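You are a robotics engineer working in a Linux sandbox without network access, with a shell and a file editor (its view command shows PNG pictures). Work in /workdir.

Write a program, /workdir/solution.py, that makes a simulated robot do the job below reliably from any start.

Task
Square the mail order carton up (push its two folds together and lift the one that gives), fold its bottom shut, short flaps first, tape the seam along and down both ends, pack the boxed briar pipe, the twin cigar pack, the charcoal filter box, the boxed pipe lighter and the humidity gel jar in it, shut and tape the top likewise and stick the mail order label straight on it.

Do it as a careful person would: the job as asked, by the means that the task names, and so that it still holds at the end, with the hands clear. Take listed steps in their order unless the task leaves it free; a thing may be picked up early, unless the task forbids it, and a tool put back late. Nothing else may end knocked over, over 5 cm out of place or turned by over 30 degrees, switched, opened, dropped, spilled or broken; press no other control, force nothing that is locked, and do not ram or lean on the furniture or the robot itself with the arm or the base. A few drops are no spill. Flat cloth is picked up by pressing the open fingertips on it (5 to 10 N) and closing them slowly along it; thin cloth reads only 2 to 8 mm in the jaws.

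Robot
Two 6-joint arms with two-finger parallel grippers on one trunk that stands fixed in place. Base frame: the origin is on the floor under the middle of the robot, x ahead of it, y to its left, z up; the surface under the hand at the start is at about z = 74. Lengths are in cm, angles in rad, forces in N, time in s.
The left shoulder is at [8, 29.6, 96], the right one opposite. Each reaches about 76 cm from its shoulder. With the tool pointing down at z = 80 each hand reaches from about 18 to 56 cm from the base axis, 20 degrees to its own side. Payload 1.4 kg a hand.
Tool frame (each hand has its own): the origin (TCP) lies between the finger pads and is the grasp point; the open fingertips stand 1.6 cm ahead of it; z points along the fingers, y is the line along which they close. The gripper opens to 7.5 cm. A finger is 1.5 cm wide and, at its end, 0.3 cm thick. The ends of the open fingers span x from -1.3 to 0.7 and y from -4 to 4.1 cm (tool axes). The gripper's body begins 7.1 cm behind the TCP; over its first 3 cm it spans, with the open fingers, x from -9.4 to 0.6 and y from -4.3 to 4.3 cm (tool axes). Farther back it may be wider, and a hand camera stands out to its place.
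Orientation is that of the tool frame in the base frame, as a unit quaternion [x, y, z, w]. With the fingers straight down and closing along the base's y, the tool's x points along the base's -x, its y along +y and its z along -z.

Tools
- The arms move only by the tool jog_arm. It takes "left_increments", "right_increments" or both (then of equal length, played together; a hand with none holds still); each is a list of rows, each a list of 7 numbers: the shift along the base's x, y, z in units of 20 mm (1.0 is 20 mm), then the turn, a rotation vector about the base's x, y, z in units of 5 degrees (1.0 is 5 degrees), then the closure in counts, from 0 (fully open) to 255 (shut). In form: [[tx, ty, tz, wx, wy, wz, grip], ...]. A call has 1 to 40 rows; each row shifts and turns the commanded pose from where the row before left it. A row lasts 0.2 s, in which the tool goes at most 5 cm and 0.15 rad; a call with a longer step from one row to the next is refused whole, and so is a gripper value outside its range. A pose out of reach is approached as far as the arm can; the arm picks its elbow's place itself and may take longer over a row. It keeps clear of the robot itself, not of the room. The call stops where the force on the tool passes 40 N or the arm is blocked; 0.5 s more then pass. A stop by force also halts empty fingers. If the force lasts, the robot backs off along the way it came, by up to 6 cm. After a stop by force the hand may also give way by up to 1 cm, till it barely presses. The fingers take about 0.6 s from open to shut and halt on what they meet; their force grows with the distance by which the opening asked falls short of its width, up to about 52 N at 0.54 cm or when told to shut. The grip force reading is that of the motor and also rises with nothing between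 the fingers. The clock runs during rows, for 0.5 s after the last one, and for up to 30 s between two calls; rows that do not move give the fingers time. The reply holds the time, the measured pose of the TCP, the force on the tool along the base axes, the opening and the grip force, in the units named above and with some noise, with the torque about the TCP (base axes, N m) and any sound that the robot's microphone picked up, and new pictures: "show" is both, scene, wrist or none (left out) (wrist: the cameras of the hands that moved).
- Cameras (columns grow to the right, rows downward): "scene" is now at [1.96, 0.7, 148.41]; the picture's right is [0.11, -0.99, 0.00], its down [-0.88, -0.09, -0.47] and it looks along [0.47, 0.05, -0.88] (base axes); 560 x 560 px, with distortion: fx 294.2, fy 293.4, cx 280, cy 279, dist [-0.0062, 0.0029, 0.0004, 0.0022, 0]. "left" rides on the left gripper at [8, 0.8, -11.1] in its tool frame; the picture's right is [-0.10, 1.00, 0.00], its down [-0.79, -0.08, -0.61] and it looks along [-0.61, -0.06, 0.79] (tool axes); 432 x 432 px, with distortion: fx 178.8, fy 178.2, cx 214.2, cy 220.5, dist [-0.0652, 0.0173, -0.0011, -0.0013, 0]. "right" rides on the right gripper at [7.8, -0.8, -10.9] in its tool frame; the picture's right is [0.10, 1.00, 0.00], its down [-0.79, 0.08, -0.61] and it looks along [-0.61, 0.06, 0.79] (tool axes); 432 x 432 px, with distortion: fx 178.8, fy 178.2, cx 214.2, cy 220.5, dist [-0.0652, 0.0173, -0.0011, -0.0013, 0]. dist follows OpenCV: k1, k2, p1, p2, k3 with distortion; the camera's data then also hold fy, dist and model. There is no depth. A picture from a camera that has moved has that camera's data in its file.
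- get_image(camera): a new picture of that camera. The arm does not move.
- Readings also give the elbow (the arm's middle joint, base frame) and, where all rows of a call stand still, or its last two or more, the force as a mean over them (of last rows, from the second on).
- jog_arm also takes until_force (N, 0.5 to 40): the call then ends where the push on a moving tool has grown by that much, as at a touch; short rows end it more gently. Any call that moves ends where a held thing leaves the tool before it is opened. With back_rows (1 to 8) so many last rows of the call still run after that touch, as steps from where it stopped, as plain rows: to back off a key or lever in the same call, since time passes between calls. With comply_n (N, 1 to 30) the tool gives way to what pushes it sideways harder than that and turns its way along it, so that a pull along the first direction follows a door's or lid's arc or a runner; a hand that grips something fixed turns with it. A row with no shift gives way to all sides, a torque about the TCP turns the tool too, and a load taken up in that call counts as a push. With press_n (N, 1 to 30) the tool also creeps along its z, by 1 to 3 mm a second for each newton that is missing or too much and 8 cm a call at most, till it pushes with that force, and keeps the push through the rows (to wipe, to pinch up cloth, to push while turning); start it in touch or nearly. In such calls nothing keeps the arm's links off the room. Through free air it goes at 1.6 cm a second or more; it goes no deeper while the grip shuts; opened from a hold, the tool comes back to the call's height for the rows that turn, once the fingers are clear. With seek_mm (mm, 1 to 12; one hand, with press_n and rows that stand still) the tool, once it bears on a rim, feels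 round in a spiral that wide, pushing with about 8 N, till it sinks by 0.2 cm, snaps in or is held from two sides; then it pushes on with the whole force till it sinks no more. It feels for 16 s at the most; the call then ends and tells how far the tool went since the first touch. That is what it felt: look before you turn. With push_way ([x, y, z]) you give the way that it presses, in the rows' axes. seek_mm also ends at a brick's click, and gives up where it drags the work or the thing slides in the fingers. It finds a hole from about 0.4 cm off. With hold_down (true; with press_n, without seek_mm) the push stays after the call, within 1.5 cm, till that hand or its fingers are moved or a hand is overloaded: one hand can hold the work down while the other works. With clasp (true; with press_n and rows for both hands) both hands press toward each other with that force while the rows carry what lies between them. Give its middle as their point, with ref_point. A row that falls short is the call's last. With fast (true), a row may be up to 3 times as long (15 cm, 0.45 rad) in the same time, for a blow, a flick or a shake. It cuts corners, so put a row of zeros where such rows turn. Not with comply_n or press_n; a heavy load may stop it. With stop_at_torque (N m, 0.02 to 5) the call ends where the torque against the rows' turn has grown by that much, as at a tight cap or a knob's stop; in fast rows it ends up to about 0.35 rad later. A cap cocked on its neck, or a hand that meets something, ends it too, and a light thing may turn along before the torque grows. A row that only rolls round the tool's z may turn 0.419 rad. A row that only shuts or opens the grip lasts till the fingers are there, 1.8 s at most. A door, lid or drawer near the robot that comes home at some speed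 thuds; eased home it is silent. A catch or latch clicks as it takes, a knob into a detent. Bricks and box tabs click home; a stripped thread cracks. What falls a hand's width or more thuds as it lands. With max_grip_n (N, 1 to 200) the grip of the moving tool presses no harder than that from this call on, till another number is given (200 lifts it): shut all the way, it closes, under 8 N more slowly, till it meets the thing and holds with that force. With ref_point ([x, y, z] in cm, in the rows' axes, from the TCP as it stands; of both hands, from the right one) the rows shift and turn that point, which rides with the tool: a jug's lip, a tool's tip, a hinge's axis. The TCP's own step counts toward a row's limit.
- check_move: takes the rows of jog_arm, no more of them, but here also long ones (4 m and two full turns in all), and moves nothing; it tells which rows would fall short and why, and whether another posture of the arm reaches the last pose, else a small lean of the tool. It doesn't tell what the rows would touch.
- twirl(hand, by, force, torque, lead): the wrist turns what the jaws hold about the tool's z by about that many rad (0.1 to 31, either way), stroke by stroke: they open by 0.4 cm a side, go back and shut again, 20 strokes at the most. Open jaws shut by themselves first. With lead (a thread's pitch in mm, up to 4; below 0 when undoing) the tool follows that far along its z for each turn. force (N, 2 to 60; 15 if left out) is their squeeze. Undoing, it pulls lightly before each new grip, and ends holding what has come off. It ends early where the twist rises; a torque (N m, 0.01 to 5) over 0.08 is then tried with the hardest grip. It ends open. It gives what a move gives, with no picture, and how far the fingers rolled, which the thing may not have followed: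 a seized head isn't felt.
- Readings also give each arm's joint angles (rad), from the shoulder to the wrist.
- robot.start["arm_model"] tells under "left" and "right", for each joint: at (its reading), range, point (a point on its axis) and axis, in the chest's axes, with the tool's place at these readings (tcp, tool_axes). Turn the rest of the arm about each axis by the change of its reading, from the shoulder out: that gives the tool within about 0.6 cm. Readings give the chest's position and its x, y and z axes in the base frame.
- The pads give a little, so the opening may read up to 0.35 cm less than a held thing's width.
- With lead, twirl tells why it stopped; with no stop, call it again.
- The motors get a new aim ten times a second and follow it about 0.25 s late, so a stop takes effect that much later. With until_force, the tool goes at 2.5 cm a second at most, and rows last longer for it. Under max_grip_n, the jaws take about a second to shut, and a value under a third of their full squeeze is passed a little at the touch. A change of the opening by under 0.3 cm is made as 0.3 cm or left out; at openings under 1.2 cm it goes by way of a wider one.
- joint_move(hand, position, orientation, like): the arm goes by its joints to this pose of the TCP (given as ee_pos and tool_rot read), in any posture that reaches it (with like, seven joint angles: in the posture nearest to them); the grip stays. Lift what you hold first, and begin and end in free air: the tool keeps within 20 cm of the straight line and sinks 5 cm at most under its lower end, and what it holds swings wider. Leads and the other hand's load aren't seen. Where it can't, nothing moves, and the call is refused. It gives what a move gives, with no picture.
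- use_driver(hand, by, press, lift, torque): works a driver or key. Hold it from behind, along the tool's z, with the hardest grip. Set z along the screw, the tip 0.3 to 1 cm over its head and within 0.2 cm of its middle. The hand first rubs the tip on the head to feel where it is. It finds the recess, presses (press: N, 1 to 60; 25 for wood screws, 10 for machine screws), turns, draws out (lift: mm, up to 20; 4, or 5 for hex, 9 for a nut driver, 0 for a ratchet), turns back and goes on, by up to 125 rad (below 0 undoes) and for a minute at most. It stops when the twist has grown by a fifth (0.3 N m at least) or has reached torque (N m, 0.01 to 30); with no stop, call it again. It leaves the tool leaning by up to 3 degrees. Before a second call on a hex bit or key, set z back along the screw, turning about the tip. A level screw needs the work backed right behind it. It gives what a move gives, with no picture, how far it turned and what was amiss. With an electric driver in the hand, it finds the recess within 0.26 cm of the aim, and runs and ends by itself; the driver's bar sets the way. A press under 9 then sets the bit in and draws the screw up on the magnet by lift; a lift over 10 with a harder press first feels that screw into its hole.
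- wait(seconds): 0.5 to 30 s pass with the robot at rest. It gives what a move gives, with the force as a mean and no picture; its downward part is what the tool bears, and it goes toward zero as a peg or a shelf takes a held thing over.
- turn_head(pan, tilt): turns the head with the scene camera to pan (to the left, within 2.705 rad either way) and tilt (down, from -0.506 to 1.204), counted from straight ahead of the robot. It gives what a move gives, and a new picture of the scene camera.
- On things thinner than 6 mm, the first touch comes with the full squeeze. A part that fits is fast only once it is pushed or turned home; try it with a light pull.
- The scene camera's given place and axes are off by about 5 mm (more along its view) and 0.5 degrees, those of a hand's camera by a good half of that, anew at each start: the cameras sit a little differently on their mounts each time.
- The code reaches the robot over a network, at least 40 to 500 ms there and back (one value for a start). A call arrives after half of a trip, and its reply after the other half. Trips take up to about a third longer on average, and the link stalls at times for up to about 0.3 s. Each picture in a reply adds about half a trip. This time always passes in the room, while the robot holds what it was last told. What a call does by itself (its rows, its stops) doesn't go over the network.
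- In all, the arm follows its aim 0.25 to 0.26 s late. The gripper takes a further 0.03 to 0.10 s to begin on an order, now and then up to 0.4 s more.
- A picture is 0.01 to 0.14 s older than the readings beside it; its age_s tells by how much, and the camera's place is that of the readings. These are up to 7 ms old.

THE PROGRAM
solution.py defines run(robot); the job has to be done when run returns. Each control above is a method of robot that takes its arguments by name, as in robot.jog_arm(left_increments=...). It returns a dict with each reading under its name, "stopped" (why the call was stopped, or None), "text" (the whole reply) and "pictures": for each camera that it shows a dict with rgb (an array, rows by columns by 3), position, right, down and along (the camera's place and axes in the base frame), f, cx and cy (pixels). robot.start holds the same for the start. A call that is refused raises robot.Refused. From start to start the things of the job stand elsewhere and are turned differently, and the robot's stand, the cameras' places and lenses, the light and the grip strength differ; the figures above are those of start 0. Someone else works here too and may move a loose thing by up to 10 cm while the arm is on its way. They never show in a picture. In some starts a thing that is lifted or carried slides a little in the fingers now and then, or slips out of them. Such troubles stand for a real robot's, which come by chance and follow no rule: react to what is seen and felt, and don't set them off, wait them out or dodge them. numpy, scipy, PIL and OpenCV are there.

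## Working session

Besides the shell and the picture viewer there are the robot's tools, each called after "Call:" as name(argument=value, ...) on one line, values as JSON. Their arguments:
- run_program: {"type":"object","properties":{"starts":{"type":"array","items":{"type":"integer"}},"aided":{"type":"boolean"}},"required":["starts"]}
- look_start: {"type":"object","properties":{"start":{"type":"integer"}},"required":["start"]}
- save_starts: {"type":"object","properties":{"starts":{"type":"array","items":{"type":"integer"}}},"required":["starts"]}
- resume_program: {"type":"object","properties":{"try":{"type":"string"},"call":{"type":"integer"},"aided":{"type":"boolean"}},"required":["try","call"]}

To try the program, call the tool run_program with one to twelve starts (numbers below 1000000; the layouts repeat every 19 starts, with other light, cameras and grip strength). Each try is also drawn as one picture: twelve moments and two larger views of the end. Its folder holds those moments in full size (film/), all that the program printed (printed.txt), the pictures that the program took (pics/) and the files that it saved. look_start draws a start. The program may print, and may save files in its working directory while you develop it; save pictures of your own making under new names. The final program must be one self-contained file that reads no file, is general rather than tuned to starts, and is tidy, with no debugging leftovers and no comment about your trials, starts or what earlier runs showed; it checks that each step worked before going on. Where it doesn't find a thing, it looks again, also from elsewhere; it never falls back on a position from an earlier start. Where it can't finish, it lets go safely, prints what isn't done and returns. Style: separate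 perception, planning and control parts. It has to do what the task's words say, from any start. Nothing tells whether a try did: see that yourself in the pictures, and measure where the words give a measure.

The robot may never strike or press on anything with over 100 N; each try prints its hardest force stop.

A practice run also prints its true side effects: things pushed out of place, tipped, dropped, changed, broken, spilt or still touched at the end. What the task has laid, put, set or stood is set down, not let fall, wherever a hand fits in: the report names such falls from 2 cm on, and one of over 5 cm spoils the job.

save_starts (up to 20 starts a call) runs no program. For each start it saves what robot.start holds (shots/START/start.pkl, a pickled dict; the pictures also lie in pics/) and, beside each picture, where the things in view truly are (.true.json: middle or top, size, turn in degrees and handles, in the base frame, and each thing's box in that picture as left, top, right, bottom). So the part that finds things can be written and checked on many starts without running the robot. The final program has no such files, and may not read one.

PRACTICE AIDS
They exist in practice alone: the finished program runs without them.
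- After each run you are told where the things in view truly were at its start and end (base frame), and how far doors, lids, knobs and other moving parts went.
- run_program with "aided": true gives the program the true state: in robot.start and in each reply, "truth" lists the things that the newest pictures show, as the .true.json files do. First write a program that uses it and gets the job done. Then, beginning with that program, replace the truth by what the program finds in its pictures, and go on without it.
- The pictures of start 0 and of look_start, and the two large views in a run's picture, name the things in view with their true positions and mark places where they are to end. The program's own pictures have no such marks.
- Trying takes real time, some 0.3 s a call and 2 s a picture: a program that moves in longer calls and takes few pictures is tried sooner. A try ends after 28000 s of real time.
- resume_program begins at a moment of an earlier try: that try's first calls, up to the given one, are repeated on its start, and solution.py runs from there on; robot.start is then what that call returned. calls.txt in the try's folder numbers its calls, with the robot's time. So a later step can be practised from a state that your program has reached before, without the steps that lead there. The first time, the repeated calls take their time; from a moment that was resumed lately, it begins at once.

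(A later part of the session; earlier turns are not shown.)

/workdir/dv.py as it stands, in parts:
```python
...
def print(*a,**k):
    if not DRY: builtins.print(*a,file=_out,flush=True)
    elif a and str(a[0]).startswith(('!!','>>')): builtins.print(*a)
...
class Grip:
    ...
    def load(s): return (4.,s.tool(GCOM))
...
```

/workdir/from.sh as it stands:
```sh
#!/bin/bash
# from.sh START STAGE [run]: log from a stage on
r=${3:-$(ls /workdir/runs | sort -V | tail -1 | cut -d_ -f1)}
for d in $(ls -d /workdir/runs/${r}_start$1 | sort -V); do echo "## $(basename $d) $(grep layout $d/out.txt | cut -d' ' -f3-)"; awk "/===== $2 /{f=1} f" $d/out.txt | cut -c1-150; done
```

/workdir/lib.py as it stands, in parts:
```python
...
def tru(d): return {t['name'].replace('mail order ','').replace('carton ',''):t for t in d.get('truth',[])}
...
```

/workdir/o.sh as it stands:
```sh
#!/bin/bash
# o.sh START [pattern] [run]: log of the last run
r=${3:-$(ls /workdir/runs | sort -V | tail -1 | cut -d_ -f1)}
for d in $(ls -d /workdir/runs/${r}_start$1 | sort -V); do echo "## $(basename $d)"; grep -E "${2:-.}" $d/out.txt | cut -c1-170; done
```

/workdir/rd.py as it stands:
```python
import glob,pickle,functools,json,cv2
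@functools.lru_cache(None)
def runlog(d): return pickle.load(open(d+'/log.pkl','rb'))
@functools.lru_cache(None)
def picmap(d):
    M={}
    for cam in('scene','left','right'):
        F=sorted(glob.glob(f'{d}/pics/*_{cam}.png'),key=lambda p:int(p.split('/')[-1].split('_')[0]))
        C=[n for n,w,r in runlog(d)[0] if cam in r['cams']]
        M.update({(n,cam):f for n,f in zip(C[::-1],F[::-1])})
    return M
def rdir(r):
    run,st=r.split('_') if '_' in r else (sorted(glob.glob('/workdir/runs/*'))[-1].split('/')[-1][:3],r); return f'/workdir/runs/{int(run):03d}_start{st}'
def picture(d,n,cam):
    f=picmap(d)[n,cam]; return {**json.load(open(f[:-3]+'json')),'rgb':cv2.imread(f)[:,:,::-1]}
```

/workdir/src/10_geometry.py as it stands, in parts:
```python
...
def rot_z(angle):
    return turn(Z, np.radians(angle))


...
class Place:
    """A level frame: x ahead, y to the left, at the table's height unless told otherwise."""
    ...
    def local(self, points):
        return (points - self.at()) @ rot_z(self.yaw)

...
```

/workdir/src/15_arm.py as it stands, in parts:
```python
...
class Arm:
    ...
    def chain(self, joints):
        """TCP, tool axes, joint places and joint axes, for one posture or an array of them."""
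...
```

Call:
run_program(starts=[9,14,7,13,0,11], aided=true)

```text
start 9: the program ran to its end; ended at 717 s after 292 calls; force stops 0; side effects: wc lighter was dropped, not set down; boxed pipe lighter was let fall 5 cm into its place; picture: runs/061_start9/film.png
truly, at the start (base frame, cm): mail order carton middle [37.0, 3.4, 74.2], turned -98.0 degrees; boxed briar pipe middle [58.5, 10.2, 75.9], turned -84.0 degrees; mail order carton inside top [32.6, 4.0, 82.8], turned -98.0 degrees; twin cigar pack middle [38.0, 39.1, 75.3], turned -84.0 degrees; charcoal filter box middle [46.7, 32.5, 75.7], turned 101.0 degrees; boxed pipe lighter middle [58.4, 27.5, 75.4], turned 21.0 degrees; humidity gel jar middle [27.9, 29.9, 75.9], turned -30.0 degrees; mail order label middle [48.9, -35.1, 81.5], turned -98.0 degrees; red tape gun middle [32.0, -47.0, 76.9], turned 2.0 degrees; label feeder middle [51.5, -35.4, 77.7], turned -98.0 degrees; mail order carton right wall middle [34.2, -17.4, 74.5], turned to 2.0 degrees (shut 90.0, open 0.0); mail order carton right bottom flap middle [25.2, -16.2, 74.5], turned to -0.0 degrees (shut 90.0, open 0.0); mail order carton back wall middle [34.7, -13.4, 75.2], turned to 178.0 degrees (shut 90.0, open 0.0); mail order carton back bottom flap middle [25.4, -12.1, 75.2], turned to 0.0 degrees (shut 90.0, open 0.0); mail order carton back top flap middle [44.0, -14.7, 75.2], turned to 0.0 degrees (shut 90.0, open 0.0)
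truly, at the end (base frame, cm): mail order carton middle [41.0, 1.9, 79.2], turned -75.0 degrees; boxed briar pipe middle [30.7, -4.4, 76.8], turned -76.0 degrees; mail order carton inside top [32.6, -0.4, 75.0], turned -75.0 degrees; twin cigar pack middle [36.5, -3.3, 76.1], turned -76.0 degrees; charcoal filter box middle [35.6, -1.0, 79.2], turned 105.0 degrees; boxed pipe lighter middle [59.2, 23.9, 75.4], turned 8.0 degrees; humidity gel jar middle [37.7, -8.0, 79.4], turned -34.0 degrees; mail order label middle [48.9, -35.1, 81.5], turned -98.0 degrees; mail order carton front top flap middle [41.3, 2.0, 88.6], turned to -0.8 degrees (shut 90.0, open 0.0); carton leaflet middle [75.2, -4.4, 87.3], turned -98.0 degrees; mail order carton left top flap middle [29.6, 11.7, 88.4], turned to -0.3 degrees (shut 90.0, open 0.0); mail order carton left wall middle [29.4, 11.6, 79.4], turned to 87.7 degrees (shut 90.0, open 0.0); mail order carton front bottom flap middle [36.7, 0.8, 74.2], turned to 88.7 degrees (shut 90.0, open 0.0); mail order carton left bottom flap middle [30.6, 7.4, 74.7], turned to 89.7 degrees (shut 90.0, open 0.0); red tape gun middle [29.9, -48.4, 76.9], turned 8.0 degrees; mail order carton right top flap middle [36.2, -12.8, 88.4], turned to 0.7 degrees (shut 90.0, open 0.0)
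truly, parts that move: mail order carton right wall turns from 90 (shut) to 0 (open) degrees: 2 at the start, 2 to 127.1 on the way, 87.7 at the end; mail order carton right bottom flap turns from 90 (shut) to 0 (open) degrees: -0 at the start, -0 to 152.5 on the way, 89.7 at the end; mail order carton back wall turns from 90 (shut) to 0 (open) degrees: 178 at the start, 52.9 to 178 on the way, 92.3 at the end; mail order carton back bottom flap turns from 90 (shut) to 0 (open) degrees: 0 at the start, -4.1 to 88.7 on the way, 88.7 at the end; mail order carton back top flap turns from 90 (shut) to 0 (open) degrees: 0 at the start, 0 to 11.7 on the way, 2.4 at the end; mail order carton left wall turns from 90 (shut) to 0 (open) degrees: 2 at the start, 2 to 127.1 on the way, 87.7 at the end; mail order carton left top flap turns from 90 (shut) to 0 (open) degrees: 0 at the start, -0.8 to 2.8 on the way, -0.3 at the end; mail order carton left bottom flap turns from 90 (shut) to 0 (open) degrees: 0 at the start, 0 to 138.2 on the way, 89.7 at the end

start 14: the program ran to its end; ended at 229 s after 83 calls; force stops 0; side effects: wc carton back bottom is still touched; picture: runs/061_start14/film.png
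truly, at the start (base frame, cm): mail order carton middle [47.5, 2.0, 74.2], turned -93.0 degrees; boxed briar pipe middle [68.4, 19.7, 75.9], turned -28.0 degrees; mail order carton inside top [43.1, 2.2, 82.8], turned -93.0 degrees; twin cigar pack middle [59.0, 34.3, 75.3], turned 73.0 degrees; charcoal filter box middle [49.0, 43.2, 75.7], turned -147.0 degrees; boxed pipe lighter middle [45.7, 21.8, 75.4], turned -101.0 degrees; humidity gel jar middle [34.9, 23.8, 75.9], turned 72.0 degrees; mail order label middle [62.4, -35.5, 81.5], turned -93.0 degrees; mail order carton front bottom flap middle [38.2, 2.5, 74.2], turned to 0.0 degrees (shut 90.0, open 0.0); mail order carton back bottom flap middle [37.2, -14.5, 75.2], turned to 0.0 degrees (shut 90.0, open 0.0); mail order carton left bottom flap middle [38.8, 6.5, 74.9], turned to 0.0 degrees (shut 90.0, open 0.0); mail order carton back wall middle [46.6, -15.0, 75.2], turned to 178.0 degrees (shut 90.0, open 0.0); mail order carton left wall middle [47.8, 6.0, 74.9], turned to 2.0 degrees (shut 90.0, open 0.0); mail order carton front top flap middle [56.9, 1.4, 74.2], turned to 0.0 degrees (shut 90.0, open 0.0); mail order carton back top flap middle [55.9, -15.5, 75.2], turned to 0.0 degrees (shut 90.0, open 0.0); mail order carton left top flap middle [56.7, 5.4, 74.9], turned to 0.0 degrees (shut 90.0, open 0.0)
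truly, at the end (base frame, cm): mail order carton middle [31.3, -20.4, 87.7], turned -90.0 degrees; boxed briar pipe middle [68.4, 19.7, 75.9], turned -28.0 degrees; mail order carton inside top [40.0, -20.4, 92.1], turned -90.0 degrees; twin cigar pack middle [59.0, 34.3, 75.3], turned 73.0 degrees; charcoal filter box middle [49.0, 43.2, 75.7], turned -147.0 degrees; boxed pipe lighter middle [44.9, 29.9, 75.4], turned 30.0 degrees; humidity gel jar middle [34.9, 23.8, 75.9], turned 72.0 degrees; mail order label middle [62.4, -35.5, 81.5], turned -93.0 degrees; mail order carton back bottom flap middle [48.0, -17.4, 97.1], turned to 6.1 degrees (shut 90.0, open 0.0); mail order carton left bottom flap middle [39.9, -6.3, 96.7], turned to 1.0 degrees (shut 90.0, open 0.0); mail order carton left wall middle [39.9, -6.2, 87.7], turned to 100.3 degrees (shut 90.0, open 0.0); mail order carton back wall middle [48.4, -17.4, 87.7], turned to 79.7 degrees (shut 90.0, open 0.0); mail order carton right bottom flap middle [39.9, -31.6, 96.6], turned to -0.0 degrees (shut 90.0, open 0.0); mail order carton front bottom flap middle [31.3, -20.4, 97.1], turned to 0.1 degrees (shut 90.0, open 0.0); mail order carton right wall middle [39.9, -31.6, 87.6], turned to 100.3 degrees (shut 90.0, open 0.0); mail order carton left top flap middle [39.8, -6.1, 78.7], turned to -1.4 degrees (shut 90.0, open 0.0)
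truly, parts that move: mail order carton front bottom flap turns from 90 (shut) to 0 (open) degrees: 0 at the start, 0 to 0.2 on the way, 0.1 at the end; mail order carton back bottom flap turns from 90 (shut) to 0 (open) degrees: 0 at the start, -4.7 to 6.1 on the way, 6.1 at the end; mail order carton left bottom flap turns from 90 (shut) to 0 (open) degrees: 0 at the start, -1.1 to 14.9 on the way, 1 at the end; mail order carton back wall turns from 90 (shut) to 0 (open) degrees: 178 at the start, 45 to 178 on the way, 79.7 at the end; mail order carton left wall turns from 90 (shut) to 0 (open) degrees: 2 at the start, 2 to 135 on the way, 100.3 at the end; mail order carton front top flap turns from 90 (shut) to 0 (open) degrees: 0 at the start, 0 to 0.1 on the way, 0.1 at the end; mail order carton back top flap turns from 90 (shut) to 0 (open) degrees: 0 at the start, -0.1 to 6.2 on the way, 1 at the end; mail order carton left top flap turns from 90 (shut) to 0 (open) degrees: 0 at the start, -2.7 to 2.6 on the way, -1.4 at the end

start 7: the program ran to its end; ended at 270 s after 115 calls; force stops 0; side effects: wc carton back bottom is still touched; picture: runs/061_start7/film.png
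truly, at the start (base frame, cm): mail order carton middle [43.3, -2.9, 74.2], turned -72.0 degrees; boxed briar pipe middle [60.4, 32.0, 75.9], turned 88.0 degrees; mail order carton inside top [39.0, -4.2, 82.8], turned -72.0 degrees; twin cigar pack middle [49.2, 29.6, 75.3], turned -72.0 degrees; charcoal filter box middle [37.8, 15.9, 75.7], turned -33.0 degrees; boxed pipe lighter middle [60.4, 17.6, 75.4], turned 57.0 degrees; humidity gel jar middle [37.4, 25.6, 75.9], turned 74.0 degrees; mail order label middle [68.3, -33.8, 81.5], turned -103.0 degrees; mail order carton front bottom flap middle [34.4, -5.7, 74.2], turned to 0.0 degrees (shut 90.0, open 0.0); mail order carton left bottom flap middle [33.5, -1.8, 74.9], turned to 0.0 degrees (shut 90.0, open 0.0); mail order carton back bottom flap middle [39.5, -21.9, 75.2], turned to 0.0 degrees (shut 90.0, open 0.0); mail order carton left wall middle [42.1, 1.0, 74.9], turned to 2.0 degrees (shut 90.0, open 0.0); mail order carton back wall middle [48.4, -19.1, 75.2], turned to 178.0 degrees (shut 90.0, open 0.0); mail order carton front top flap middle [52.3, 0.0, 74.2], turned to 0.0 degrees (shut 90.0, open 0.0); mail order carton left top flap middle [50.7, 3.7, 74.9], turned to 0.0 degrees (shut 90.0, open 0.0); mail order carton back top flap middle [57.4, -16.2, 75.2], turned to 0.0 degrees (shut 90.0, open 0.0)
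truly, at the end (base frame, cm): mail order carton middle [28.8, -19.7, 87.6], turned -85.0 degrees; boxed briar pipe middle [39.2, 38.9, 75.9], turned -90.0 degrees; mail order carton inside top [37.4, -19.0, 92.1], turned -85.0 degrees; twin cigar pack middle [49.2, 29.6, 75.3], turned -72.0 degrees; charcoal filter box middle [29.6, 21.2, 75.7], turned -90.0 degrees; boxed pipe lighter middle [30.1, 32.9, 75.4], turned -90.0 degrees; humidity gel jar middle [37.4, 25.6, 75.9], turned 74.0 degrees; mail order label middle [68.3, -33.8, 81.5], turned -103.0 degrees; mail order carton back bottom flap middle [45.1, -14.9, 97.0], turned to 4.5 degrees (shut 90.0, open 0.0); mail order carton left bottom flap middle [36.0, -4.7, 96.6], turned to 0.6 degrees (shut 90.0, open 0.0); mail order carton front bottom flap middle [28.8, -19.7, 97.0], turned to 0.4 degrees (shut 90.0, open 0.0); mail order carton back wall middle [45.4, -14.8, 87.6], turned to 78.4 degrees (shut 90.0, open 0.0); mail order carton left wall middle [36.0, -4.6, 87.6], turned to 101.6 degrees (shut 90.0, open 0.0); mail order carton right bottom flap middle [38.2, -29.9, 96.6], turned to -0.0 degrees (shut 90.0, open 0.0); mail order carton right wall middle [38.2, -29.9, 87.6], turned to 101.6 degrees (shut 90.0, open 0.0); mail order carton left top flap middle [36.0, -4.6, 78.7], turned to -0.8 degrees (shut 90.0, open 0.0)
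truly, parts that move: mail order carton front bottom flap turns from 90 (shut) to 0 (open) degrees: 0 at the start, 0 to 0.4 on the way, 0.4 at the end; mail order carton left bottom flap turns from 90 (shut) to 0 (open) degrees: 0 at the start, -0.7 to 14.6 on the way, 0.6 at the end; mail order carton back bottom flap turns from 90 (shut) to 0 (open) degrees: 0 at the start, -4.1 to 4.5 on the way, 4.5 at the end; mail order carton left wall turns from 90 (shut) to 0 (open) degrees: 2 at the start, 2 to 129.8 on the way, 101.6 at the end; mail order carton back wall turns from 90 (shut) to 0 (open) degrees: 178 at the start, 50.2 to 178 on the way, 78.4 at the end; mail order carton front top flap turns from 90 (shut) to 0 (open) degrees: 0 at the start, 0 to 0.1 on the way, 0.1 at the end; mail order carton left top flap turns from 90 (shut) to 0 (open) degrees: 0 at the start, -0.8 to 1.4 on the way, -0.8 at the end; mail order carton back top flap turns from 90 (shut) to 0 (open) degrees: 0 at the start, 0 to 4.5 on the way, 0.8 at the end

start 13: the program ran to its end; ended at 303 s after 133 calls; force stops 1, the hardest at 42 N; side effects: wc gun is still touched; wc carton back bottom is still touched; wc carton front bottom is still touched; picture: runs/061_start13/film.png
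truly, at the start (base frame, cm): mail order carton middle [42.6, 4.1, 74.2], turned -101.0 degrees; boxed briar pipe middle [51.7, 35.2, 75.9], turned -85.0 degrees; mail order carton inside top [38.3, 5.0, 82.8], turned -101.0 degrees; twin cigar pack middle [43.8, 31.0, 75.3], turned -93.0 degrees; charcoal filter box middle [35.2, 28.3, 75.7], turned -115.0 degrees; boxed pipe lighter middle [30.2, 41.8, 75.4], turned 45.0 degrees; humidity gel jar middle [25.6, 32.8, 75.9], turned -81.0 degrees; mail order label middle [68.4, -28.1, 81.5], turned -104.0 degrees; mail order carton back bottom flap middle [30.1, -10.7, 75.2], turned to 0.0 degrees (shut 90.0, open 0.0); mail order carton back wall middle [39.3, -12.5, 75.2], turned to 178.0 degrees (shut 90.0, open 0.0); mail order carton front bottom flap middle [33.4, 6.0, 74.2], turned to 0.0 degrees (shut 90.0, open 0.0); mail order carton left bottom flap middle [34.6, 9.8, 74.9], turned to 0.0 degrees (shut 90.0, open 0.0); mail order carton left wall middle [43.4, 8.0, 74.9], turned to 2.0 degrees (shut 90.0, open 0.0); mail order carton back top flap middle [48.4, -14.4, 75.2], turned to 0.0 degrees (shut 90.0, open 0.0); mail order carton front top flap middle [51.8, 2.2, 74.2], turned to 0.0 degrees (shut 90.0, open 0.0); mail order carton left top flap middle [52.3, 6.2, 74.9], turned to 0.0 degrees (shut 90.0, open 0.0)
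truly, at the end (base frame, cm): mail order carton middle [33.8, -15.4, 87.6], turned -45.0 degrees; boxed briar pipe middle [50.8, 39.0, 75.9], turned -90.0 degrees; mail order carton inside top [40.0, -9.4, 92.1], turned -45.0 degrees; twin cigar pack middle [41.8, 42.1, 75.3], turned -91.0 degrees; charcoal filter box middle [35.2, 28.3, 75.7], turned -115.0 degrees; boxed pipe lighter middle [30.2, 41.8, 75.4], turned 45.0 degrees; humidity gel jar middle [25.6, 32.8, 75.9], turned -81.0 degrees; mail order label middle [68.4, -28.1, 81.5], turned -104.0 degrees; red tape gun middle [44.7, -44.8, 82.1], turned 37.0 degrees; mail order carton front bottom flap middle [36.4, -12.9, 95.0], turned to 58.5 degrees (shut 90.0, open 0.0); mail order carton left bottom flap middle [34.2, -3.6, 92.4], turned to 88.9 degrees (shut 90.0, open 0.0); mail order carton left wall middle [31.3, -0.5, 87.6], turned to 88.2 degrees (shut 90.0, open 0.0); mail order carton back bottom flap middle [43.9, -6.2, 94.9], turned to 59.5 degrees (shut 90.0, open 0.0); mail order carton right bottom flap middle [46.1, -15.4, 92.4], turned to 88.9 degrees (shut 90.0, open 0.0); mail order carton front top flap middle [33.8, -15.5, 78.3], turned to -0.2 degrees (shut 90.0, open 0.0); mail order carton left top flap middle [31.3, -0.5, 78.6], turned to 0.3 degrees (shut 90.0, open 0.0)
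truly, parts that move: mail order carton back bottom flap turns from 90 (shut) to 0 (open) degrees: 0 at the start, -3.7 to 61.9 on the way, 59.5 at the end; mail order carton back wall turns from 90 (shut) to 0 (open) degrees: 178 at the start, 49.8 to 178 on the way, 92.1 at the end; mail order carton front bottom flap turns from 90 (shut) to 0 (open) degrees: 0 at the start, -0.1 to 74.1 on the way, 58.5 at the end; mail order carton left bottom flap turns from 90 (shut) to 0 (open) degrees: 0 at the start, 0 to 132.7 on the way, 88.9 at the end; mail order carton left wall turns from 90 (shut) to 0 (open) degrees: 2 at the start, 2 to 130.2 on the way, 88.2 at the end; mail order carton back top flap turns from 90 (shut) to 0 (open) degrees: 0 at the start, -1.1 to 2.8 on the way, 0.9 at the end; mail order carton front top flap turns from 90 (shut) to 0 (open) degrees: 0 at the start, -0.5 to 1.3 on the way, -0.2 at the end; mail order carton left top flap turns from 90 (shut) to 0 (open) degrees: 0 at the start, 0 to 2.8 on the way, 0.3 at the end

start 0: the program ran to its end; ended at 277 s after 119 calls; force stops 0; side effects: wc carton left is still touched; wc carton front bottom is still touched; wc carton left bottom is still touched; picture: runs/061_start0/film.png
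truly, at the start (base frame, cm): mail order carton middle [42.8, -0.1, 74.2], turned -88.0 degrees; boxed briar pipe middle [44.4, 19.7, 75.9], turned -165.0 degrees; mail order carton inside top [38.4, -0.3, 82.8], turned -88.0 degrees; twin cigar pack middle [31.8, 36.4, 75.3], turned -160.0 degrees; charcoal filter box middle [23.6, 16.2, 75.7], turned -39.0 degrees; boxed pipe lighter middle [40.1, 27.8, 75.4], turned -156.0 degrees; humidity gel jar middle [32.1, 24.3, 75.9], turned -75.0 degrees; mail order label middle [65.2, -36.1, 81.5], turned -83.0 degrees; mail order carton back bottom flap middle [33.9, -17.4, 75.2], turned to 0.0 degrees (shut 90.0, open 0.0); mail order carton front bottom flap middle [33.4, -0.4, 74.2], turned to 0.0 degrees (shut 90.0, open 0.0); mail order carton left bottom flap middle [33.7, 3.6, 74.9], turned to 0.0 degrees (shut 90.0, open 0.0); mail order carton left wall middle [42.7, 3.9, 74.9], turned to 2.0 degrees (shut 90.0, open 0.0); mail order carton back wall middle [43.3, -17.1, 75.2], turned to 178.0 degrees (shut 90.0, open 0.0); mail order carton left top flap middle [51.7, 4.1, 74.9], turned to 0.0 degrees (shut 90.0, open 0.0); mail order carton back top flap middle [52.7, -16.9, 75.2], turned to 0.0 degrees (shut 90.0, open 0.0); mail order carton front top flap middle [52.2, 0.1, 74.2], turned to 0.0 degrees (shut 90.0, open 0.0)
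truly, at the end (base frame, cm): mail order carton middle [35.7, -22.8, 94.1], turned -78.0 degrees; boxed briar pipe middle [47.8, 35.5, 75.9], turned 120.0 degrees; mail order carton inside top [45.1, -20.4, 95.5], turned -78.0 degrees; twin cigar pack middle [31.8, 36.4, 75.3], turned -160.0 degrees; charcoal filter box middle [24.0, 20.7, 75.7], turned -90.0 degrees; boxed pipe lighter middle [40.1, 27.8, 75.4], turned -156.0 degrees; humidity gel jar middle [32.1, 24.3, 75.9], turned -75.0 degrees; mail order label middle [65.2, -36.1, 81.5], turned -83.0 degrees; mail order carton left wall middle [41.6, -10.4, 87.8], turned to 87.6 degrees (shut 90.0, open 0.0); mail order carton left bottom flap middle [43.7, -6.6, 95.6], turned to -10.9 degrees (shut 90.0, open 0.0); mail order carton front bottom flap middle [38.3, -19.6, 102.5], turned to 3.4 degrees (shut 90.0, open 0.0); mail order carton left top flap middle [39.2, -9.9, 80.0], turned to -48.9 degrees (shut 90.0, open 0.0); mail order carton back wall middle [52.3, -21.7, 89.1], turned to 92.4 degrees (shut 90.0, open 0.0); mail order carton back bottom flap middle [54.9, -18.5, 97.5], turned to -3.5 degrees (shut 90.0, open 0.0); mail order carton front top flap middle [33.3, -26.0, 85.6], turned to -1.4 degrees (shut 90.0, open 0.0); mail order carton back top flap middle [48.9, -24.9, 81.1], turned to 16.2 degrees (shut 90.0, open 0.0)
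truly, parts that move: mail order carton back bottom flap turns from 90 (shut) to 0 (open) degrees: 0 at the start, -16.6 to 7.8 on the way, -3.5 at the end; mail order carton front bottom flap turns from 90 (shut) to 0 (open) degrees: 0 at the start, -7.3 to 3.4 on the way, 3.4 at the end; mail order carton left bottom flap turns from 90 (shut) to 0 (open) degrees: 0 at the start, -10.9 to 10.7 on the way, -10.9 at the end; mail order carton left wall turns from 90 (shut) to 0 (open) degrees: 2 at the start, 2 to 135 on the way, 87.6 at the end; mail order carton back wall turns from 90 (shut) to 0 (open) degrees: 178 at the start, 45 to 178 on the way, 92.4 at the end; mail order carton left top flap turns from 90 (shut) to 0 (open) degrees: 0 at the start, -48.9 to 3.5 on the way, -48.9 at the end; mail order carton back top flap turns from 90 (shut) to 0 (open) degrees: 0 at the start, -1.4 to 16.2 on the way, 16.2 at the end; mail order carton front top flap turns from 90 (shut) to 0 (open) degrees: 0 at the start, -1.4 to 0.8 on the way, -1.4 at the end

start 11: the program ran to its end; ended at 305 s after 134 calls; force stops 1, the hardest at 78 N; side effects: wc gun is still touched; wc carton back bottom is still touched; wc carton front bottom is still touched; picture: runs/061_start11/film.png
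truly, at the start (base frame, cm): mail order carton middle [31.1, 4.1, 74.2], turned -59.0 degrees; boxed briar pipe middle [51.5, 30.1, 75.9], turned 31.0 degrees; mail order carton inside top [27.3, 1.9, 82.8], turned -59.0 degrees; twin cigar pack middle [46.7, 47.7, 75.3], turned 126.0 degrees; charcoal filter box middle [54.7, 14.5, 75.7], turned -146.0 degrees; boxed pipe lighter middle [25.2, 37.6, 75.4], turned 78.0 degrees; humidity gel jar middle [27.8, 26.1, 75.9], turned -18.0 degrees; mail order label middle [60.1, -30.4, 81.5], turned -112.0 degrees; mail order carton front bottom flap middle [23.0, -0.7, 74.2], turned to 0.0 degrees (shut 90.0, open 0.0); mail order carton left bottom flap middle [21.3, 3.0, 74.9], turned to 0.0 degrees (shut 90.0, open 0.0); mail order carton back bottom flap middle [31.7, -15.3, 75.2], turned to 0.0 degrees (shut 90.0, open 0.0); mail order carton left wall middle [29.1, 7.6, 74.9], turned to 2.0 degrees (shut 90.0, open 0.0); mail order carton back wall middle [39.8, -10.5, 75.2], turned to 178.0 degrees (shut 90.0, open 0.0); mail order carton front top flap middle [39.2, 8.9, 74.2], turned to 0.0 degrees (shut 90.0, open 0.0); mail order carton left top flap middle [36.8, 12.2, 74.9], turned to 0.0 degrees (shut 90.0, open 0.0); mail order carton back top flap middle [47.9, -5.7, 75.2], turned to 0.0 degrees (shut 90.0, open 0.0)
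truly, at the end (base frame, cm): mail order carton middle [33.5, -15.1, 87.6], turned -52.0 degrees; boxed briar pipe middle [51.5, 30.1, 75.9], turned 31.0 degrees; mail order carton inside top [40.3, -9.8, 92.1], turned -52.0 degrees; boxed pipe lighter middle [25.2, 37.6, 75.4], turned 78.0 degrees; humidity gel jar middle [36.2, 41.7, 75.9], turned -21.0 degrees; mail order label middle [60.1, -30.4, 81.5], turned -112.0 degrees; red tape gun middle [38.3, -48.5, 82.8], turned 27.0 degrees; mail order carton front bottom flap middle [36.8, -12.5, 93.3], turned to 81.8 degrees (shut 90.0, open 0.0); mail order carton left bottom flap middle [35.2, -3.2, 92.4], turned to 89.3 degrees (shut 90.0, open 0.0); mail order carton left wall middle [32.5, 0.2, 87.6], turned to 89.9 degrees (shut 90.0, open 0.0); mail order carton back bottom flap middle [43.8, -7.0, 93.5], turned to 79.4 degrees (shut 90.0, open 0.0); mail order carton front top flap middle [33.4, -15.2, 78.3], turned to -0.8 degrees (shut 90.0, open 0.0); mail order carton right bottom flap middle [45.5, -16.4, 92.4], turned to 89.3 degrees (shut 90.0, open 0.0); mail order carton left top flap middle [32.5, 0.2, 78.6], turned to -0.2 degrees (shut 90.0, open 0.0); mail order carton back wall middle [47.1, -4.4, 87.6], turned to 90.1 degrees (shut 90.0, open 0.0); mail order carton back top flap middle [46.7, -4.8, 78.2], turned to 7.2 degrees (shut 90.0, open 0.0)
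truly, parts that move: mail order carton front bottom flap turns from 90 (shut) to 0 (open) degrees: 0 at the start, -1 to 81.8 on the way, 81.8 at the end; mail order carton left bottom flap turns from 90 (shut) to 0 (open) degrees: 0 at the start, -0.1 to 131.6 on the way, 89.3 at the end; mail order carton back bottom flap turns from 90 (shut) to 0 (open) degrees: 0 at the start, -4.9 to 79.4 on the way, 79.4 at the end; mail order carton left wall turns from 90 (shut) to 0 (open) degrees: 2 at the start, 2 to 125.8 on the way, 89.9 at the end; mail order carton back wall turns from 90 (shut) to 0 (open) degrees: 178 at the start, 54.2 to 178 on the way, 90.1 at the end; mail order carton front top flap turns from 90 (shut) to 0 (open) degrees: 0 at the start, -0.8 to 1.8 on the way, -0.8 at the end; mail order carton left top flap turns from 90 (shut) to 0 (open) degrees: 0 at the start, -0.6 to 1.5 on the way, -0.2 at the end; mail order carton back top flap turns from 90 (shut) to 0 (open) degrees: 0 at the start, -1.8 to 7.2 on the way, 7.2 at the end
```

```bash
cd /workdir; ./o.sh '*' 'END|square_up69|===== ([4-9]|1[0-9])'
```

```text
## 061_start0
64 square_up69 L(-0.1,-0.2,-0.1) R(-0.0,-0.1,-0.2) W72  
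118 END TROUBLE the near flap did not fold
## 061_start7
82 square_up69 L(-0.1,0.1,-0.5) R(-0.0,-0.0,0.1) W69  
114 END TROUBLE the near flap is not in the fingers
## 061_start9
64 square_up69 L(0.1,-0.1,-0.2) R(0.1,0.2,-0.0) W65  
123 ===== 4 tape the bottom
176 ===== 5 turn the carton over
197 ===== 6 pack the cigar pack
215 ===== 7 pack the pipe box
246 ===== 8 pack the gel jar
264 ===== 9 pack the filter box
282 ===== 10 pack the lighter box
291 END TROUBLE stopped in row 5 (left hand): the held thing left the tool; the commanded pose is now the measured one
## 061_start11
50 square_up69 L(-0.1,0.1,-0.1) R(-0.0,0.1,0.1) W63  
108 ===== 4 tape the bottom
133 END TROUBLE stopped in row 18 (left hand): the force on the tool passed its limit at 78 N (the readings are from after the stop); the commanded pose is now the measur
## 061_start13
62 square_up69 L(-0.0,-0.0,-0.4) R(-0.1,0.1,-0.0) W70  
121 ===== 4 tape the bottom
132 END TROUBLE stopped in row 17 (left hand): the force on the tool passed its limit at 42 N (the readings are from after the stop); the commanded pose is now the measur
## 061_start14
53 square_up69 L(-0.0,-0.0,-0.4) R(0.1,-0.0,-0.1) W71  
82 END TROUBLE the near flap is not in the fingers
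```

```bash
cd /workdir && for s in 14 7; do ./from.sh $s 3 | grep -v plan | sed -n '1p;7,19p'; done;  ./from.sh 0 3 | grep -v plan| sed -n '1p;7,48p'; for s in 13 11; do ./from.sh $s 3 | grep -E 'fold_long|tape1|##|SEE|END' | tail -13;done; ./from.sh 9 10
```

```text
## 061_start14 (46.0,2.0,-10.0) (40.0,-10.0,0.0) (40.0,-18.0,0.0) (46.0,-6.0,50.0) (46.0,0.0,0.0) (42.0,2.0,-5.0) (42.0,-24.0,5.0) (48.0,-10.0,55.0)
62 stand_up88 R(0.0,-0.2,-0.1) W74 fb-5  
63 stand_up90 R(-0.6,-0.3,0.9) fb-0  
64   SEE 1 (38.7,-7.5,-0.7) s74 [-1  0 -4 -1] err (1.7,0.3,-0.5)2.2 > (-0.0,-0.0,-0.5)1.0
66   SEE 1 (38.6,-7.5,-0.4) s74 [-2  1 -5 -2] err (-0.0,-0.0,-0.5)1.0 > (-0.1,0.0,-0.5)1.0
67 fold_short145 L(0.1,-0.0,-0.1)  
68 push_again138 L(0.2,-0.7,0.4) W87 lb6  
69 push_again138 L(0.1,0.1,-0.1) W99 lb15  
70 push_again138 L(-0.4,1.3,-0.9) R(-0.2,-0.4,0.9) W107  
71 push_again138 L(-0.2,0.5,-1.1)w0.00 W123 lb7 lt-1  
72 push_again138 L(-0.0,0.8,-0.9) R(-0.4,-0.4,0.9) fb-3 nt5  
73 push_again138 L(0.4,1.2,0.4) W135  
74 push_again138 L(1.1,0.2,3.7) R(0.0,-1.0,0.8)  
75 push_again138 L(1.2,1.1,2.7) R(0.3,-1.2,0.8)  
## 061_start7 (44.0,-4.0,0.0) (38.0,-12.0,0.0) (38.0,-16.0,5.0) (42.0,-8.0,50.0) (44.0,-6.0,20.0) (36.0,-4.0,5.0) (40.0,-16.0,10.0) (48.0,-8.0,55.0)
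91 stand_up88 R(-0.1,-0.1,-0.1) W74  
92 stand_up90 R(-0.8,0.1,1.1)  
93   SEE 1 (36.7,-9.0,0.3) s73 [ 4  0 -3 -1] err (1.8,0.1,-0.2)2.3 > (-0.1,-0.1,-0.2)0.6
95   SEE 1 (36.7,-9.0,0.3) s73 [ 4  0 -3 -1] err (-0.1,-0.1,-0.2)0.6 > (-0.1,-0.1,-0.2)0.6
96 fold_short145 L(0.1,-0.0,-0.2)  
97 push_again138 L(0.1,-0.6,0.0) R(-0.7,0.4,1.1) W87 lb6  
98 push_again138 L(0.0,0.3,-0.5) W97 lb15  
99 push_again138 L(-0.7,1.5,-1.3) R(-0.3,-0.1,1.1) W107  
100 push_again138 L(-0.4,0.5,-1.1)w0.00 W122 lb8  
101 push_again138 L(0.0,1.0,-0.8) W125 nt4  
102 push_again138 L(2.1,1.8,2.5) R(-0.3,-0.5,1.1)  
103 push_again138 L(2.1,1.9,2.4)  
104 push_again138 L(1.7,2.4,2.0)  
## 061_start0 (42.0,0.0,-5.0) (36.0,-12.0,0.0) (36.0,-12.0,15.0) (36.0,-12.0,45.0) (40.0,-4.0,30.0) (34.0,-2.0,20.0) (44.0,-12.0,15.0) (44.0,-14.0,45.0)
73 stand_up88 R(-0.1,-0.2,-0.4) W75 fb-4  
74 stand_up90 R(-0.7,-0.2,1.2) fb2 nt3  
75   SEE 1 (34.6,-9.2,-1.1) s75 [ 0  0 -5 -1] err (1.5,-0.0,-0.6)2.0 > (-0.3,0.1,-0.6)1.3
77   SEE 1 (34.6,-9.2,-1.0) s75 [ 0  0 -6 -1] err (-0.3,0.1,-0.6)1.2 > (-0.4,0.1,-0.6)1.2
78 fold_short145 L(0.1,-0.1,0.2) lt-0  
79 push_again138 L(-0.0,-0.6,0.3) R(-0.6,0.2,1.1) W86 lb6  
80 push_again138 L(-0.2,0.5,-0.5) W100 lb10  
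81 push_again138 L(-1.0,1.4,-1.1) W113 fb-2  
82 push_again138 L(-0.4,0.5,-0.5)w0.00 W125 lb6  
83 push_again138 L(-0.5,0.8,-1.1) W129 nt6  
84 push_again138 L(0.4,1.3,0.8) W135 lt-3  
85 push_again138 L(1.3,-0.0,4.1) R(-0.1,-0.9,1.0)  
86 push_again138 L(1.3,0.3,4.1)  
87 push_again138 L(1.4,0.6,3.8)  
88 push_again138 L(-0.3,0.2,-0.1) R(0.1,-0.7,1.1) W114 lb3 fb1  
89 glide108 L(-1.7,0.9,-0.2) R(0.2,-0.7,1.1)w0.42 nt1  
90   SEE 1 (38.0,-18.5,6.6) s88 [ 0 -1  0 74] err (-0.9,2.8,0.1)5.7 > (1.0,-3.7,0.1)7.7
91 pinch_near156/go79 L(1.9,-0.8,3.0)w5.78 R(-0.2,0.1,1.1)w0.27 lb-6 fb7  
92   SEE 1 (39.3,-18.3,14.2) s88 [ 0 -3  0 74] err (-2.2,-0.8,0.0)8.6 > (1.7,-3.6,0.0)7.9
93 pinch_near157 L(0.8,-0.6,1.8) lb-2  
94 pinch_near158 L(0.6,-0.8,2.2)w0.27 lb-6  
95 release101 R(0.1,0.3,0.5)w3.97 W106 fb1  
96 release102 R(0.1,0.2,-0.3) W98  
98   SEE 1 (39.0,-17.7,14.4) s88 [ 0 -3  0 74] err (0.0,-1.4,-0.0)2.8 > (-0.3,-0.8,-0.0)2.2
99 fold_short145 R(0.1,-0.1,-0.1)  
100 push_again138 L(0.4,-1.0,2.1) R(-0.7,1.0,-0.2) rb3  
101 push_again138 R(-0.8,0.9,-0.2) W106 rb11  
102 push_again138 L(0.8,-0.9,2.1) R(0.1,-0.3,0.5) rb15  
103 push_again138 L(1.0,-0.8,2.1) R(1.2,-1.2,1.4) rb20 nb-4  
104 push_again138 R(1.2,-1.1,1.0)  
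105 push_again138 L(1.1,-0.7,2.0) R(2.5,-1.9,2.4) rb25  
106 push_again138  
107 push_again138  
108 push_again138 L(1.6,-0.4,2.0) R(4.2,-1.9,4.0) W104 rb34 nb-7  
109 push_again138  
110 push_again138 R(4.2,-2.3,3.5)  
111 push_again138 L(1.8,-0.2,1.9) R(5.3,-1.0,5.1) W100 rb43  
112 push_again138 R(5.4,-1.6,5.0)  
113 push_again138 R(5.4,-2.3,4.7)  
114 push_again138 L(0.9,-0.5,2.1) R(-0.0,-0.0,-0.3) W97 rb22 nb-4  
115 fold_long_163/go79 R(-0.0,-0.0,-0.1) W93  
116   SEE 1 (40.0,-17.3,15.6) s88 [-2 74  0 74] err (-1.2,-0.8,-0.0)2.1 > (-0.3,-0.4,-0.0)1.2
110   plan fold_long_170 r 0.0 0 -5
112   SEE 1 (34.0,-0.9,18.7) s88 [72 86  0 86] err (-0.2,-0.1,0.1)0.3 > (-0.1,0.0,0.1)0.2
116 fold_long_175 L(-0.1,-0.0,-0.1) nb41  
121   SEE 1 (37.7,-11.7,44.7) s88 [40 86 38 87] err (0.2,-0.3,0.1)0.4 > (-0.2,0.0,0.1)0.2
122   plan tape189 r 0.0 10
126 tape189/pick126 R(-0.1,-0.2,-0.0)  
127 tape189/pick127  
128 tape189/pick128 R(0.0,-0.1,0.0)w2.17  
129 tape189/pick133 R(-0.1,0.1,-0.3)  
129   plan tape190 l 1.2 28 0
131   SEE 1 (37.7,-11.7,44.6) s88 [40 86 37 87] err (-0.1,0.0,0.1)0.2 > (-0.1,0.0,0.1)0.2
132 tape191 L(-1.3,-1.3,4.0) R(-1.0,-0.3,-1.3) nb59 fb60  stopped in row 17 (left hand): the force on the tool passed its limit at 42 N (the readings 
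132 END TROUBLE stopped in row 17 (left hand): the force on the tool passed its limit at 42 N (the readings are from after the stop); the commanded po
120 tape187/put148 R(-0.2,0.4,-0.2)  
121 tape187/put150  
122 tape187/put151 R(-0.3,0.3,-0.2)w6.54  
123 tape187/put152 R(-0.1,0.3,-0.1)  
123   plan tape189 r 0.0 10
127 tape189/pick126 R(-0.1,0.0,-0.1)  
128 tape189/pick127  
129 tape189/pick128 R(-0.2,-0.0,-0.1)w2.18  
130 tape189/pick133 R(-0.0,-0.0,-0.1)  
130   plan tape190 l 1.2 28 0
132   SEE 1 (36.3,-13.0,40.9) s88 [39 84 44 87] err (0.2,0.2,0.1)0.3 > (0.2,0.2,0.1)0.3
133 tape191 L(-0.6,-0.7,0.6) R(-1.0,-0.3,-0.9) nb82 fb79 nt7  stopped in row 18 (left hand): the force on the tool passed its limit at 78 N (the readi
133 END TROUBLE stopped in row 18 (left hand): the force on the tool passed its limit at 78 N (the readings are from after the stop); the commanded po
## 061_start9 (38.0,8.0,-10.0) (34.0,-10.0,5.0) (34.0,-10.0,20.0) (36.0,-14.0,40.0) (40.0,-4.0,30.0) (34.0,0.0,15.0) (42.0,-12.0,15.0) (46.0,-12.0,45.0)
282 ===== 10 pack the lighter box
283   plan pack229 l 0.2 -20 0 0 0
286   CONFIRM lighter box 1 (58.5,27.4,20.5) lig(0.1,-0.1,-0.5)
287 pack229/pick126 L(-0.0,-0.1,0.1)  
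288 pack229/pick127 L(-0.3,0.0,-0.4)  
289 pack229/pick128 L(-0.3,-0.0,-0.4)w4.18  
290 pack229/pick133 L(-0.2,-0.0,-0.7)  
290   plan pack230 l 0.0 -20 0 0 0
291 pack230/go79 L(28.2,23.5,-8.0)w2.75  stopped in row 5 (left hand): the held thing left the tool; the commanded pose is now the measured one
291 END TROUBLE stopped in row 5 (left hand): the held thing left the tool; the commanded pose is now the measured one
292 
```

```bash
cd /workdir && python3 m.py 170,150,430,380 1.5 4 11:132,133 13:131,132 14:65-67 0:77
```

```text
(690, 1560, 3)
```

View /workdir/v/a.png

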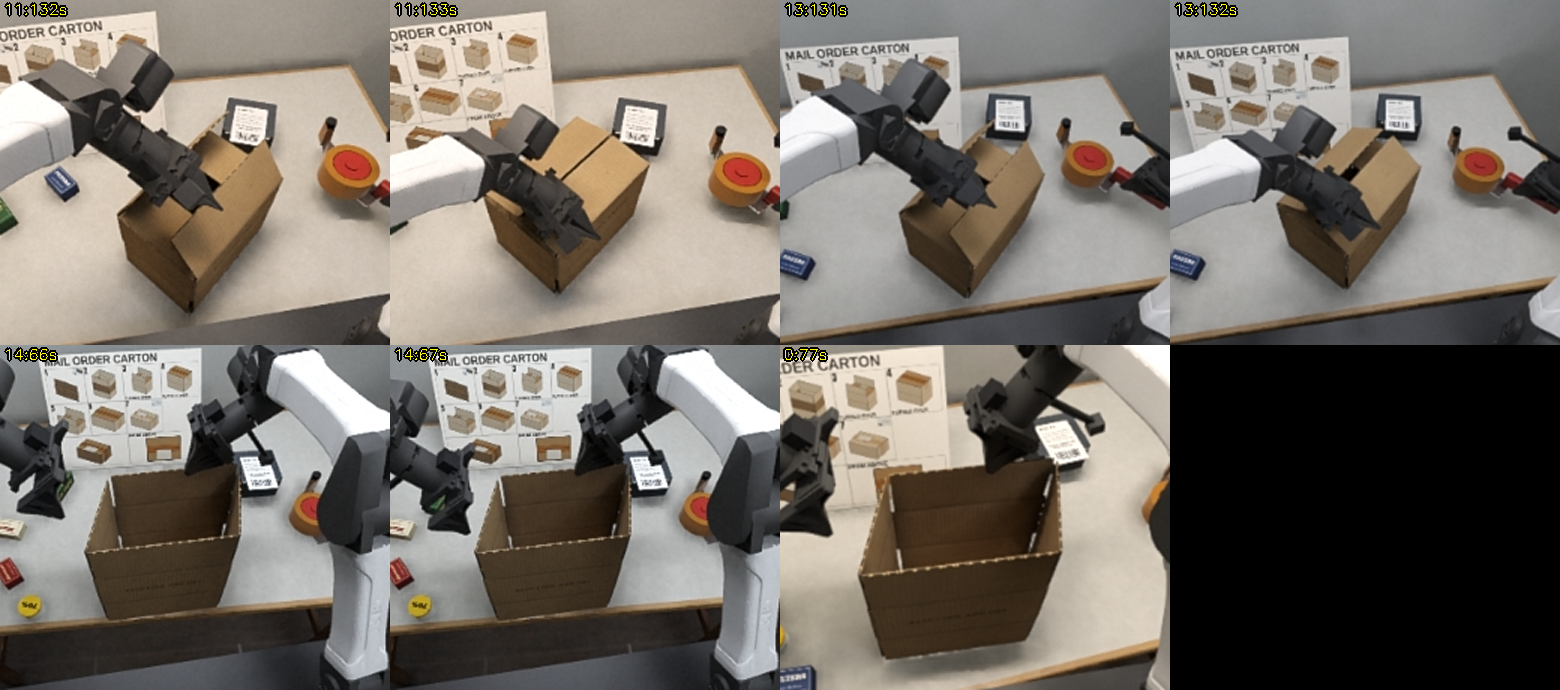

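```bash
cd /workdir && cat > tq.py <<'E'
"""tq.py RUN_START calls [frame x,y,yaw,z]: true-model poses of hands and carton parts"""
import sys,lib,pickle,glob
from lib import *
from rd import *
d=rdir(sys.argv[1]); n,D,H=pickle.load(open(sorted(glob.glob(d+'/ck*.pkl'))[-1],'rb'))
F=Place(*eval(sys.argv[3])) if len(sys.argv)>3 else Place(0,0,0,0)
np.set_printoptions(precision=2,suppress=True,linewidth=200); R=rot_z(-F.yaw)
for n,w,r in runlog(d)[0]:
    if n in eval(sys.argv[2]):
        for h in (sys.argv[4] if len(sys.argv)>4 else 'lr'):
            h={'l':LEFT,'r':RIGHT}[h]
            if h+'_joint angles' not in r: continue
            A=H[h].arm; q=np.array(r[h+'_joint angles'])[[0,1,3,4,5,6]]; p,M,_,_=A.chain(q+A.offsets)
            print(n,h[0],'tip',F.local(p+M@TIP).round(1),'y',R@M[:,1],'z',R@M[:,2],'q',q,'F',(R@r[h+'_force']).round(0))
        if len(sys.argv)>5:
            for k,t in tru(r).items():
                if re.search(sys.argv[5],k): print('    ',k,F.local(np.array(t['centre'])).round(1),t.get('now'),t.get('yaw'))
E
python3 tq.py 14 'range(67,71)' 38.2,-9.8,-0.4,92.7 lr '(left|back) (wall|bottom)'; python3 tq.py 11 '[133]' 36.3,-13,40.9,92.7 l;  python3 tq.py 13 '[132]' 37.7,-11.7,44.6,92.7 l; ./o.sh 9 'tape19[0-9] '; ./o.sh 14 'plan fold_s'
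```

```text
67 l tip [ 3.7 18.3  5.8] y [ 1.   -0.05 -0.01] z [-0.04 -0.64 -0.77] q [ 0.36  0.38  1.35  1.17  0.91 -1.23] F [ 4. -1.  2.]
67 r tip [ 9.9 -2.1  7.3] y [-1.   -0.    0.04] z [-0.03  0.82 -0.58] q [ 0.13  0.69  0.92  1.46  0.62 -1.33] F [-5.  1.  1.]
     back bottom flap [ 9.4 -0.   4.4] -0.4 None
     left bottom flap [ 1.  14.9  4.5] 0.0 None
     left wall [ 0.6 15.  -4.5] 74.5 None
     back wall [ 8.9  0.1 -5. ] 105.5 None
68 l tip [ 3.6 12.8  6.5] y [ 1.   -0.06  0.01] z [-0.03 -0.66 -0.75] q [ 0.47  0.42  1.29  1.08  0.92 -1.09] F [-5.  3. -2.]
68 r tip [ 9.9 -1.7  7.3] y [-1.   -0.01  0.05] z [-0.04  0.82 -0.57] q [ 0.13  0.7   0.92  1.46  0.61 -1.32] F [ 3. -2.  6.]
     left bottom flap [ 0.8 12.7  4.5] 6.1 None
     back bottom flap [9.5 0.1 4.3] -0.4 None
     left wall [ 0.3 13.2 -4.5] 87.2 None
     back wall [ 9.   0.1 -5. ] 92.8 None
69 l tip [ 3.5 11.3  5.7] y [ 1.   -0.04 -0.01] z [-0.03 -0.64 -0.77] q [ 0.52  0.46  1.25  1.07  0.96 -1.02] F [-5.  6. -0.]
69 r tip [ 9.9 -1.7  7.3] y [-1.   -0.01  0.05] z [-0.03  0.82 -0.57] q [ 0.13  0.7   0.92  1.45  0.61 -1.33] F [-0. -3.  2.]
     left bottom flap [ 1.1 10.3  4.3] 14.8 None
     back bottom flap [9.6 0.1 4.3] -0.2 None
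     left wall [ 0.5 11.4 -4.5] 98.9 None
     back wall [ 9.1  0.1 -5.1] 81.1 None
70 l tip [ 3.  10.6  4.1] y [ 1.   -0.01 -0.05] z [-0.04 -0.6  -0.8 ] q [ 0.55  0.49  1.25  1.07  1.   -0.97] F [4. 5. 5.]
70 r tip [10.3 -2.2  7.3] y [-1.    0.01  0.05] z [-0.02  0.82 -0.57] q [ 0.12  0.7   0.91  1.46  0.61 -1.32] F [ 5. -4.  4.]
     left bottom flap [1.8 8.8 3.9] 14.9 None
     back bottom flap [10.  -0.4  4.3] -2.4 None
     left wall [ 1.3  9.9 -4.9] 106.6 None
     back wall [ 9.6 -0.4 -5.1] 73.4 None
133 l tip [-6.1  6.   1. ] y [ 0.05  0.87 -0.49] z [-0.5  -0.4  -0.77] q [0.8  0.4  1.72 0.55 0.96 1.5 ] F [-0. -1.  5.]
132 l tip [-7.   6.3  4.5] y [ 0.02  0.86 -0.52] z [-0.53 -0.43 -0.73] q [0.83 0.36 1.68 0.59 1.11 1.6 ] F [-1.  1.  2.]
## 061_start9
145   plan tape190 l 1.2 28 0
148 tape191 L(-0.7,0.7,-0.7) nb80 fb82 nt12  
148   plan tape194 r 0.0
151   plan tape194 r 0.0
154 tape196 R(-0.2,-0.2,-0.0)  
155 tape198 R(-0.9,0.6,-0.3) rip 
156 tape198 R(0.1,-0.2,0.1)  
157 tape198 L(-1.0,0.4,-0.5) R(-0.4,0.1,-0.1) nb89 fb88 rrrip 
158 tape199 L(-0.0,0.3,-0.5) nt9  
## 061_start14
64   plan fold_short144 l 0.0 8 0
```

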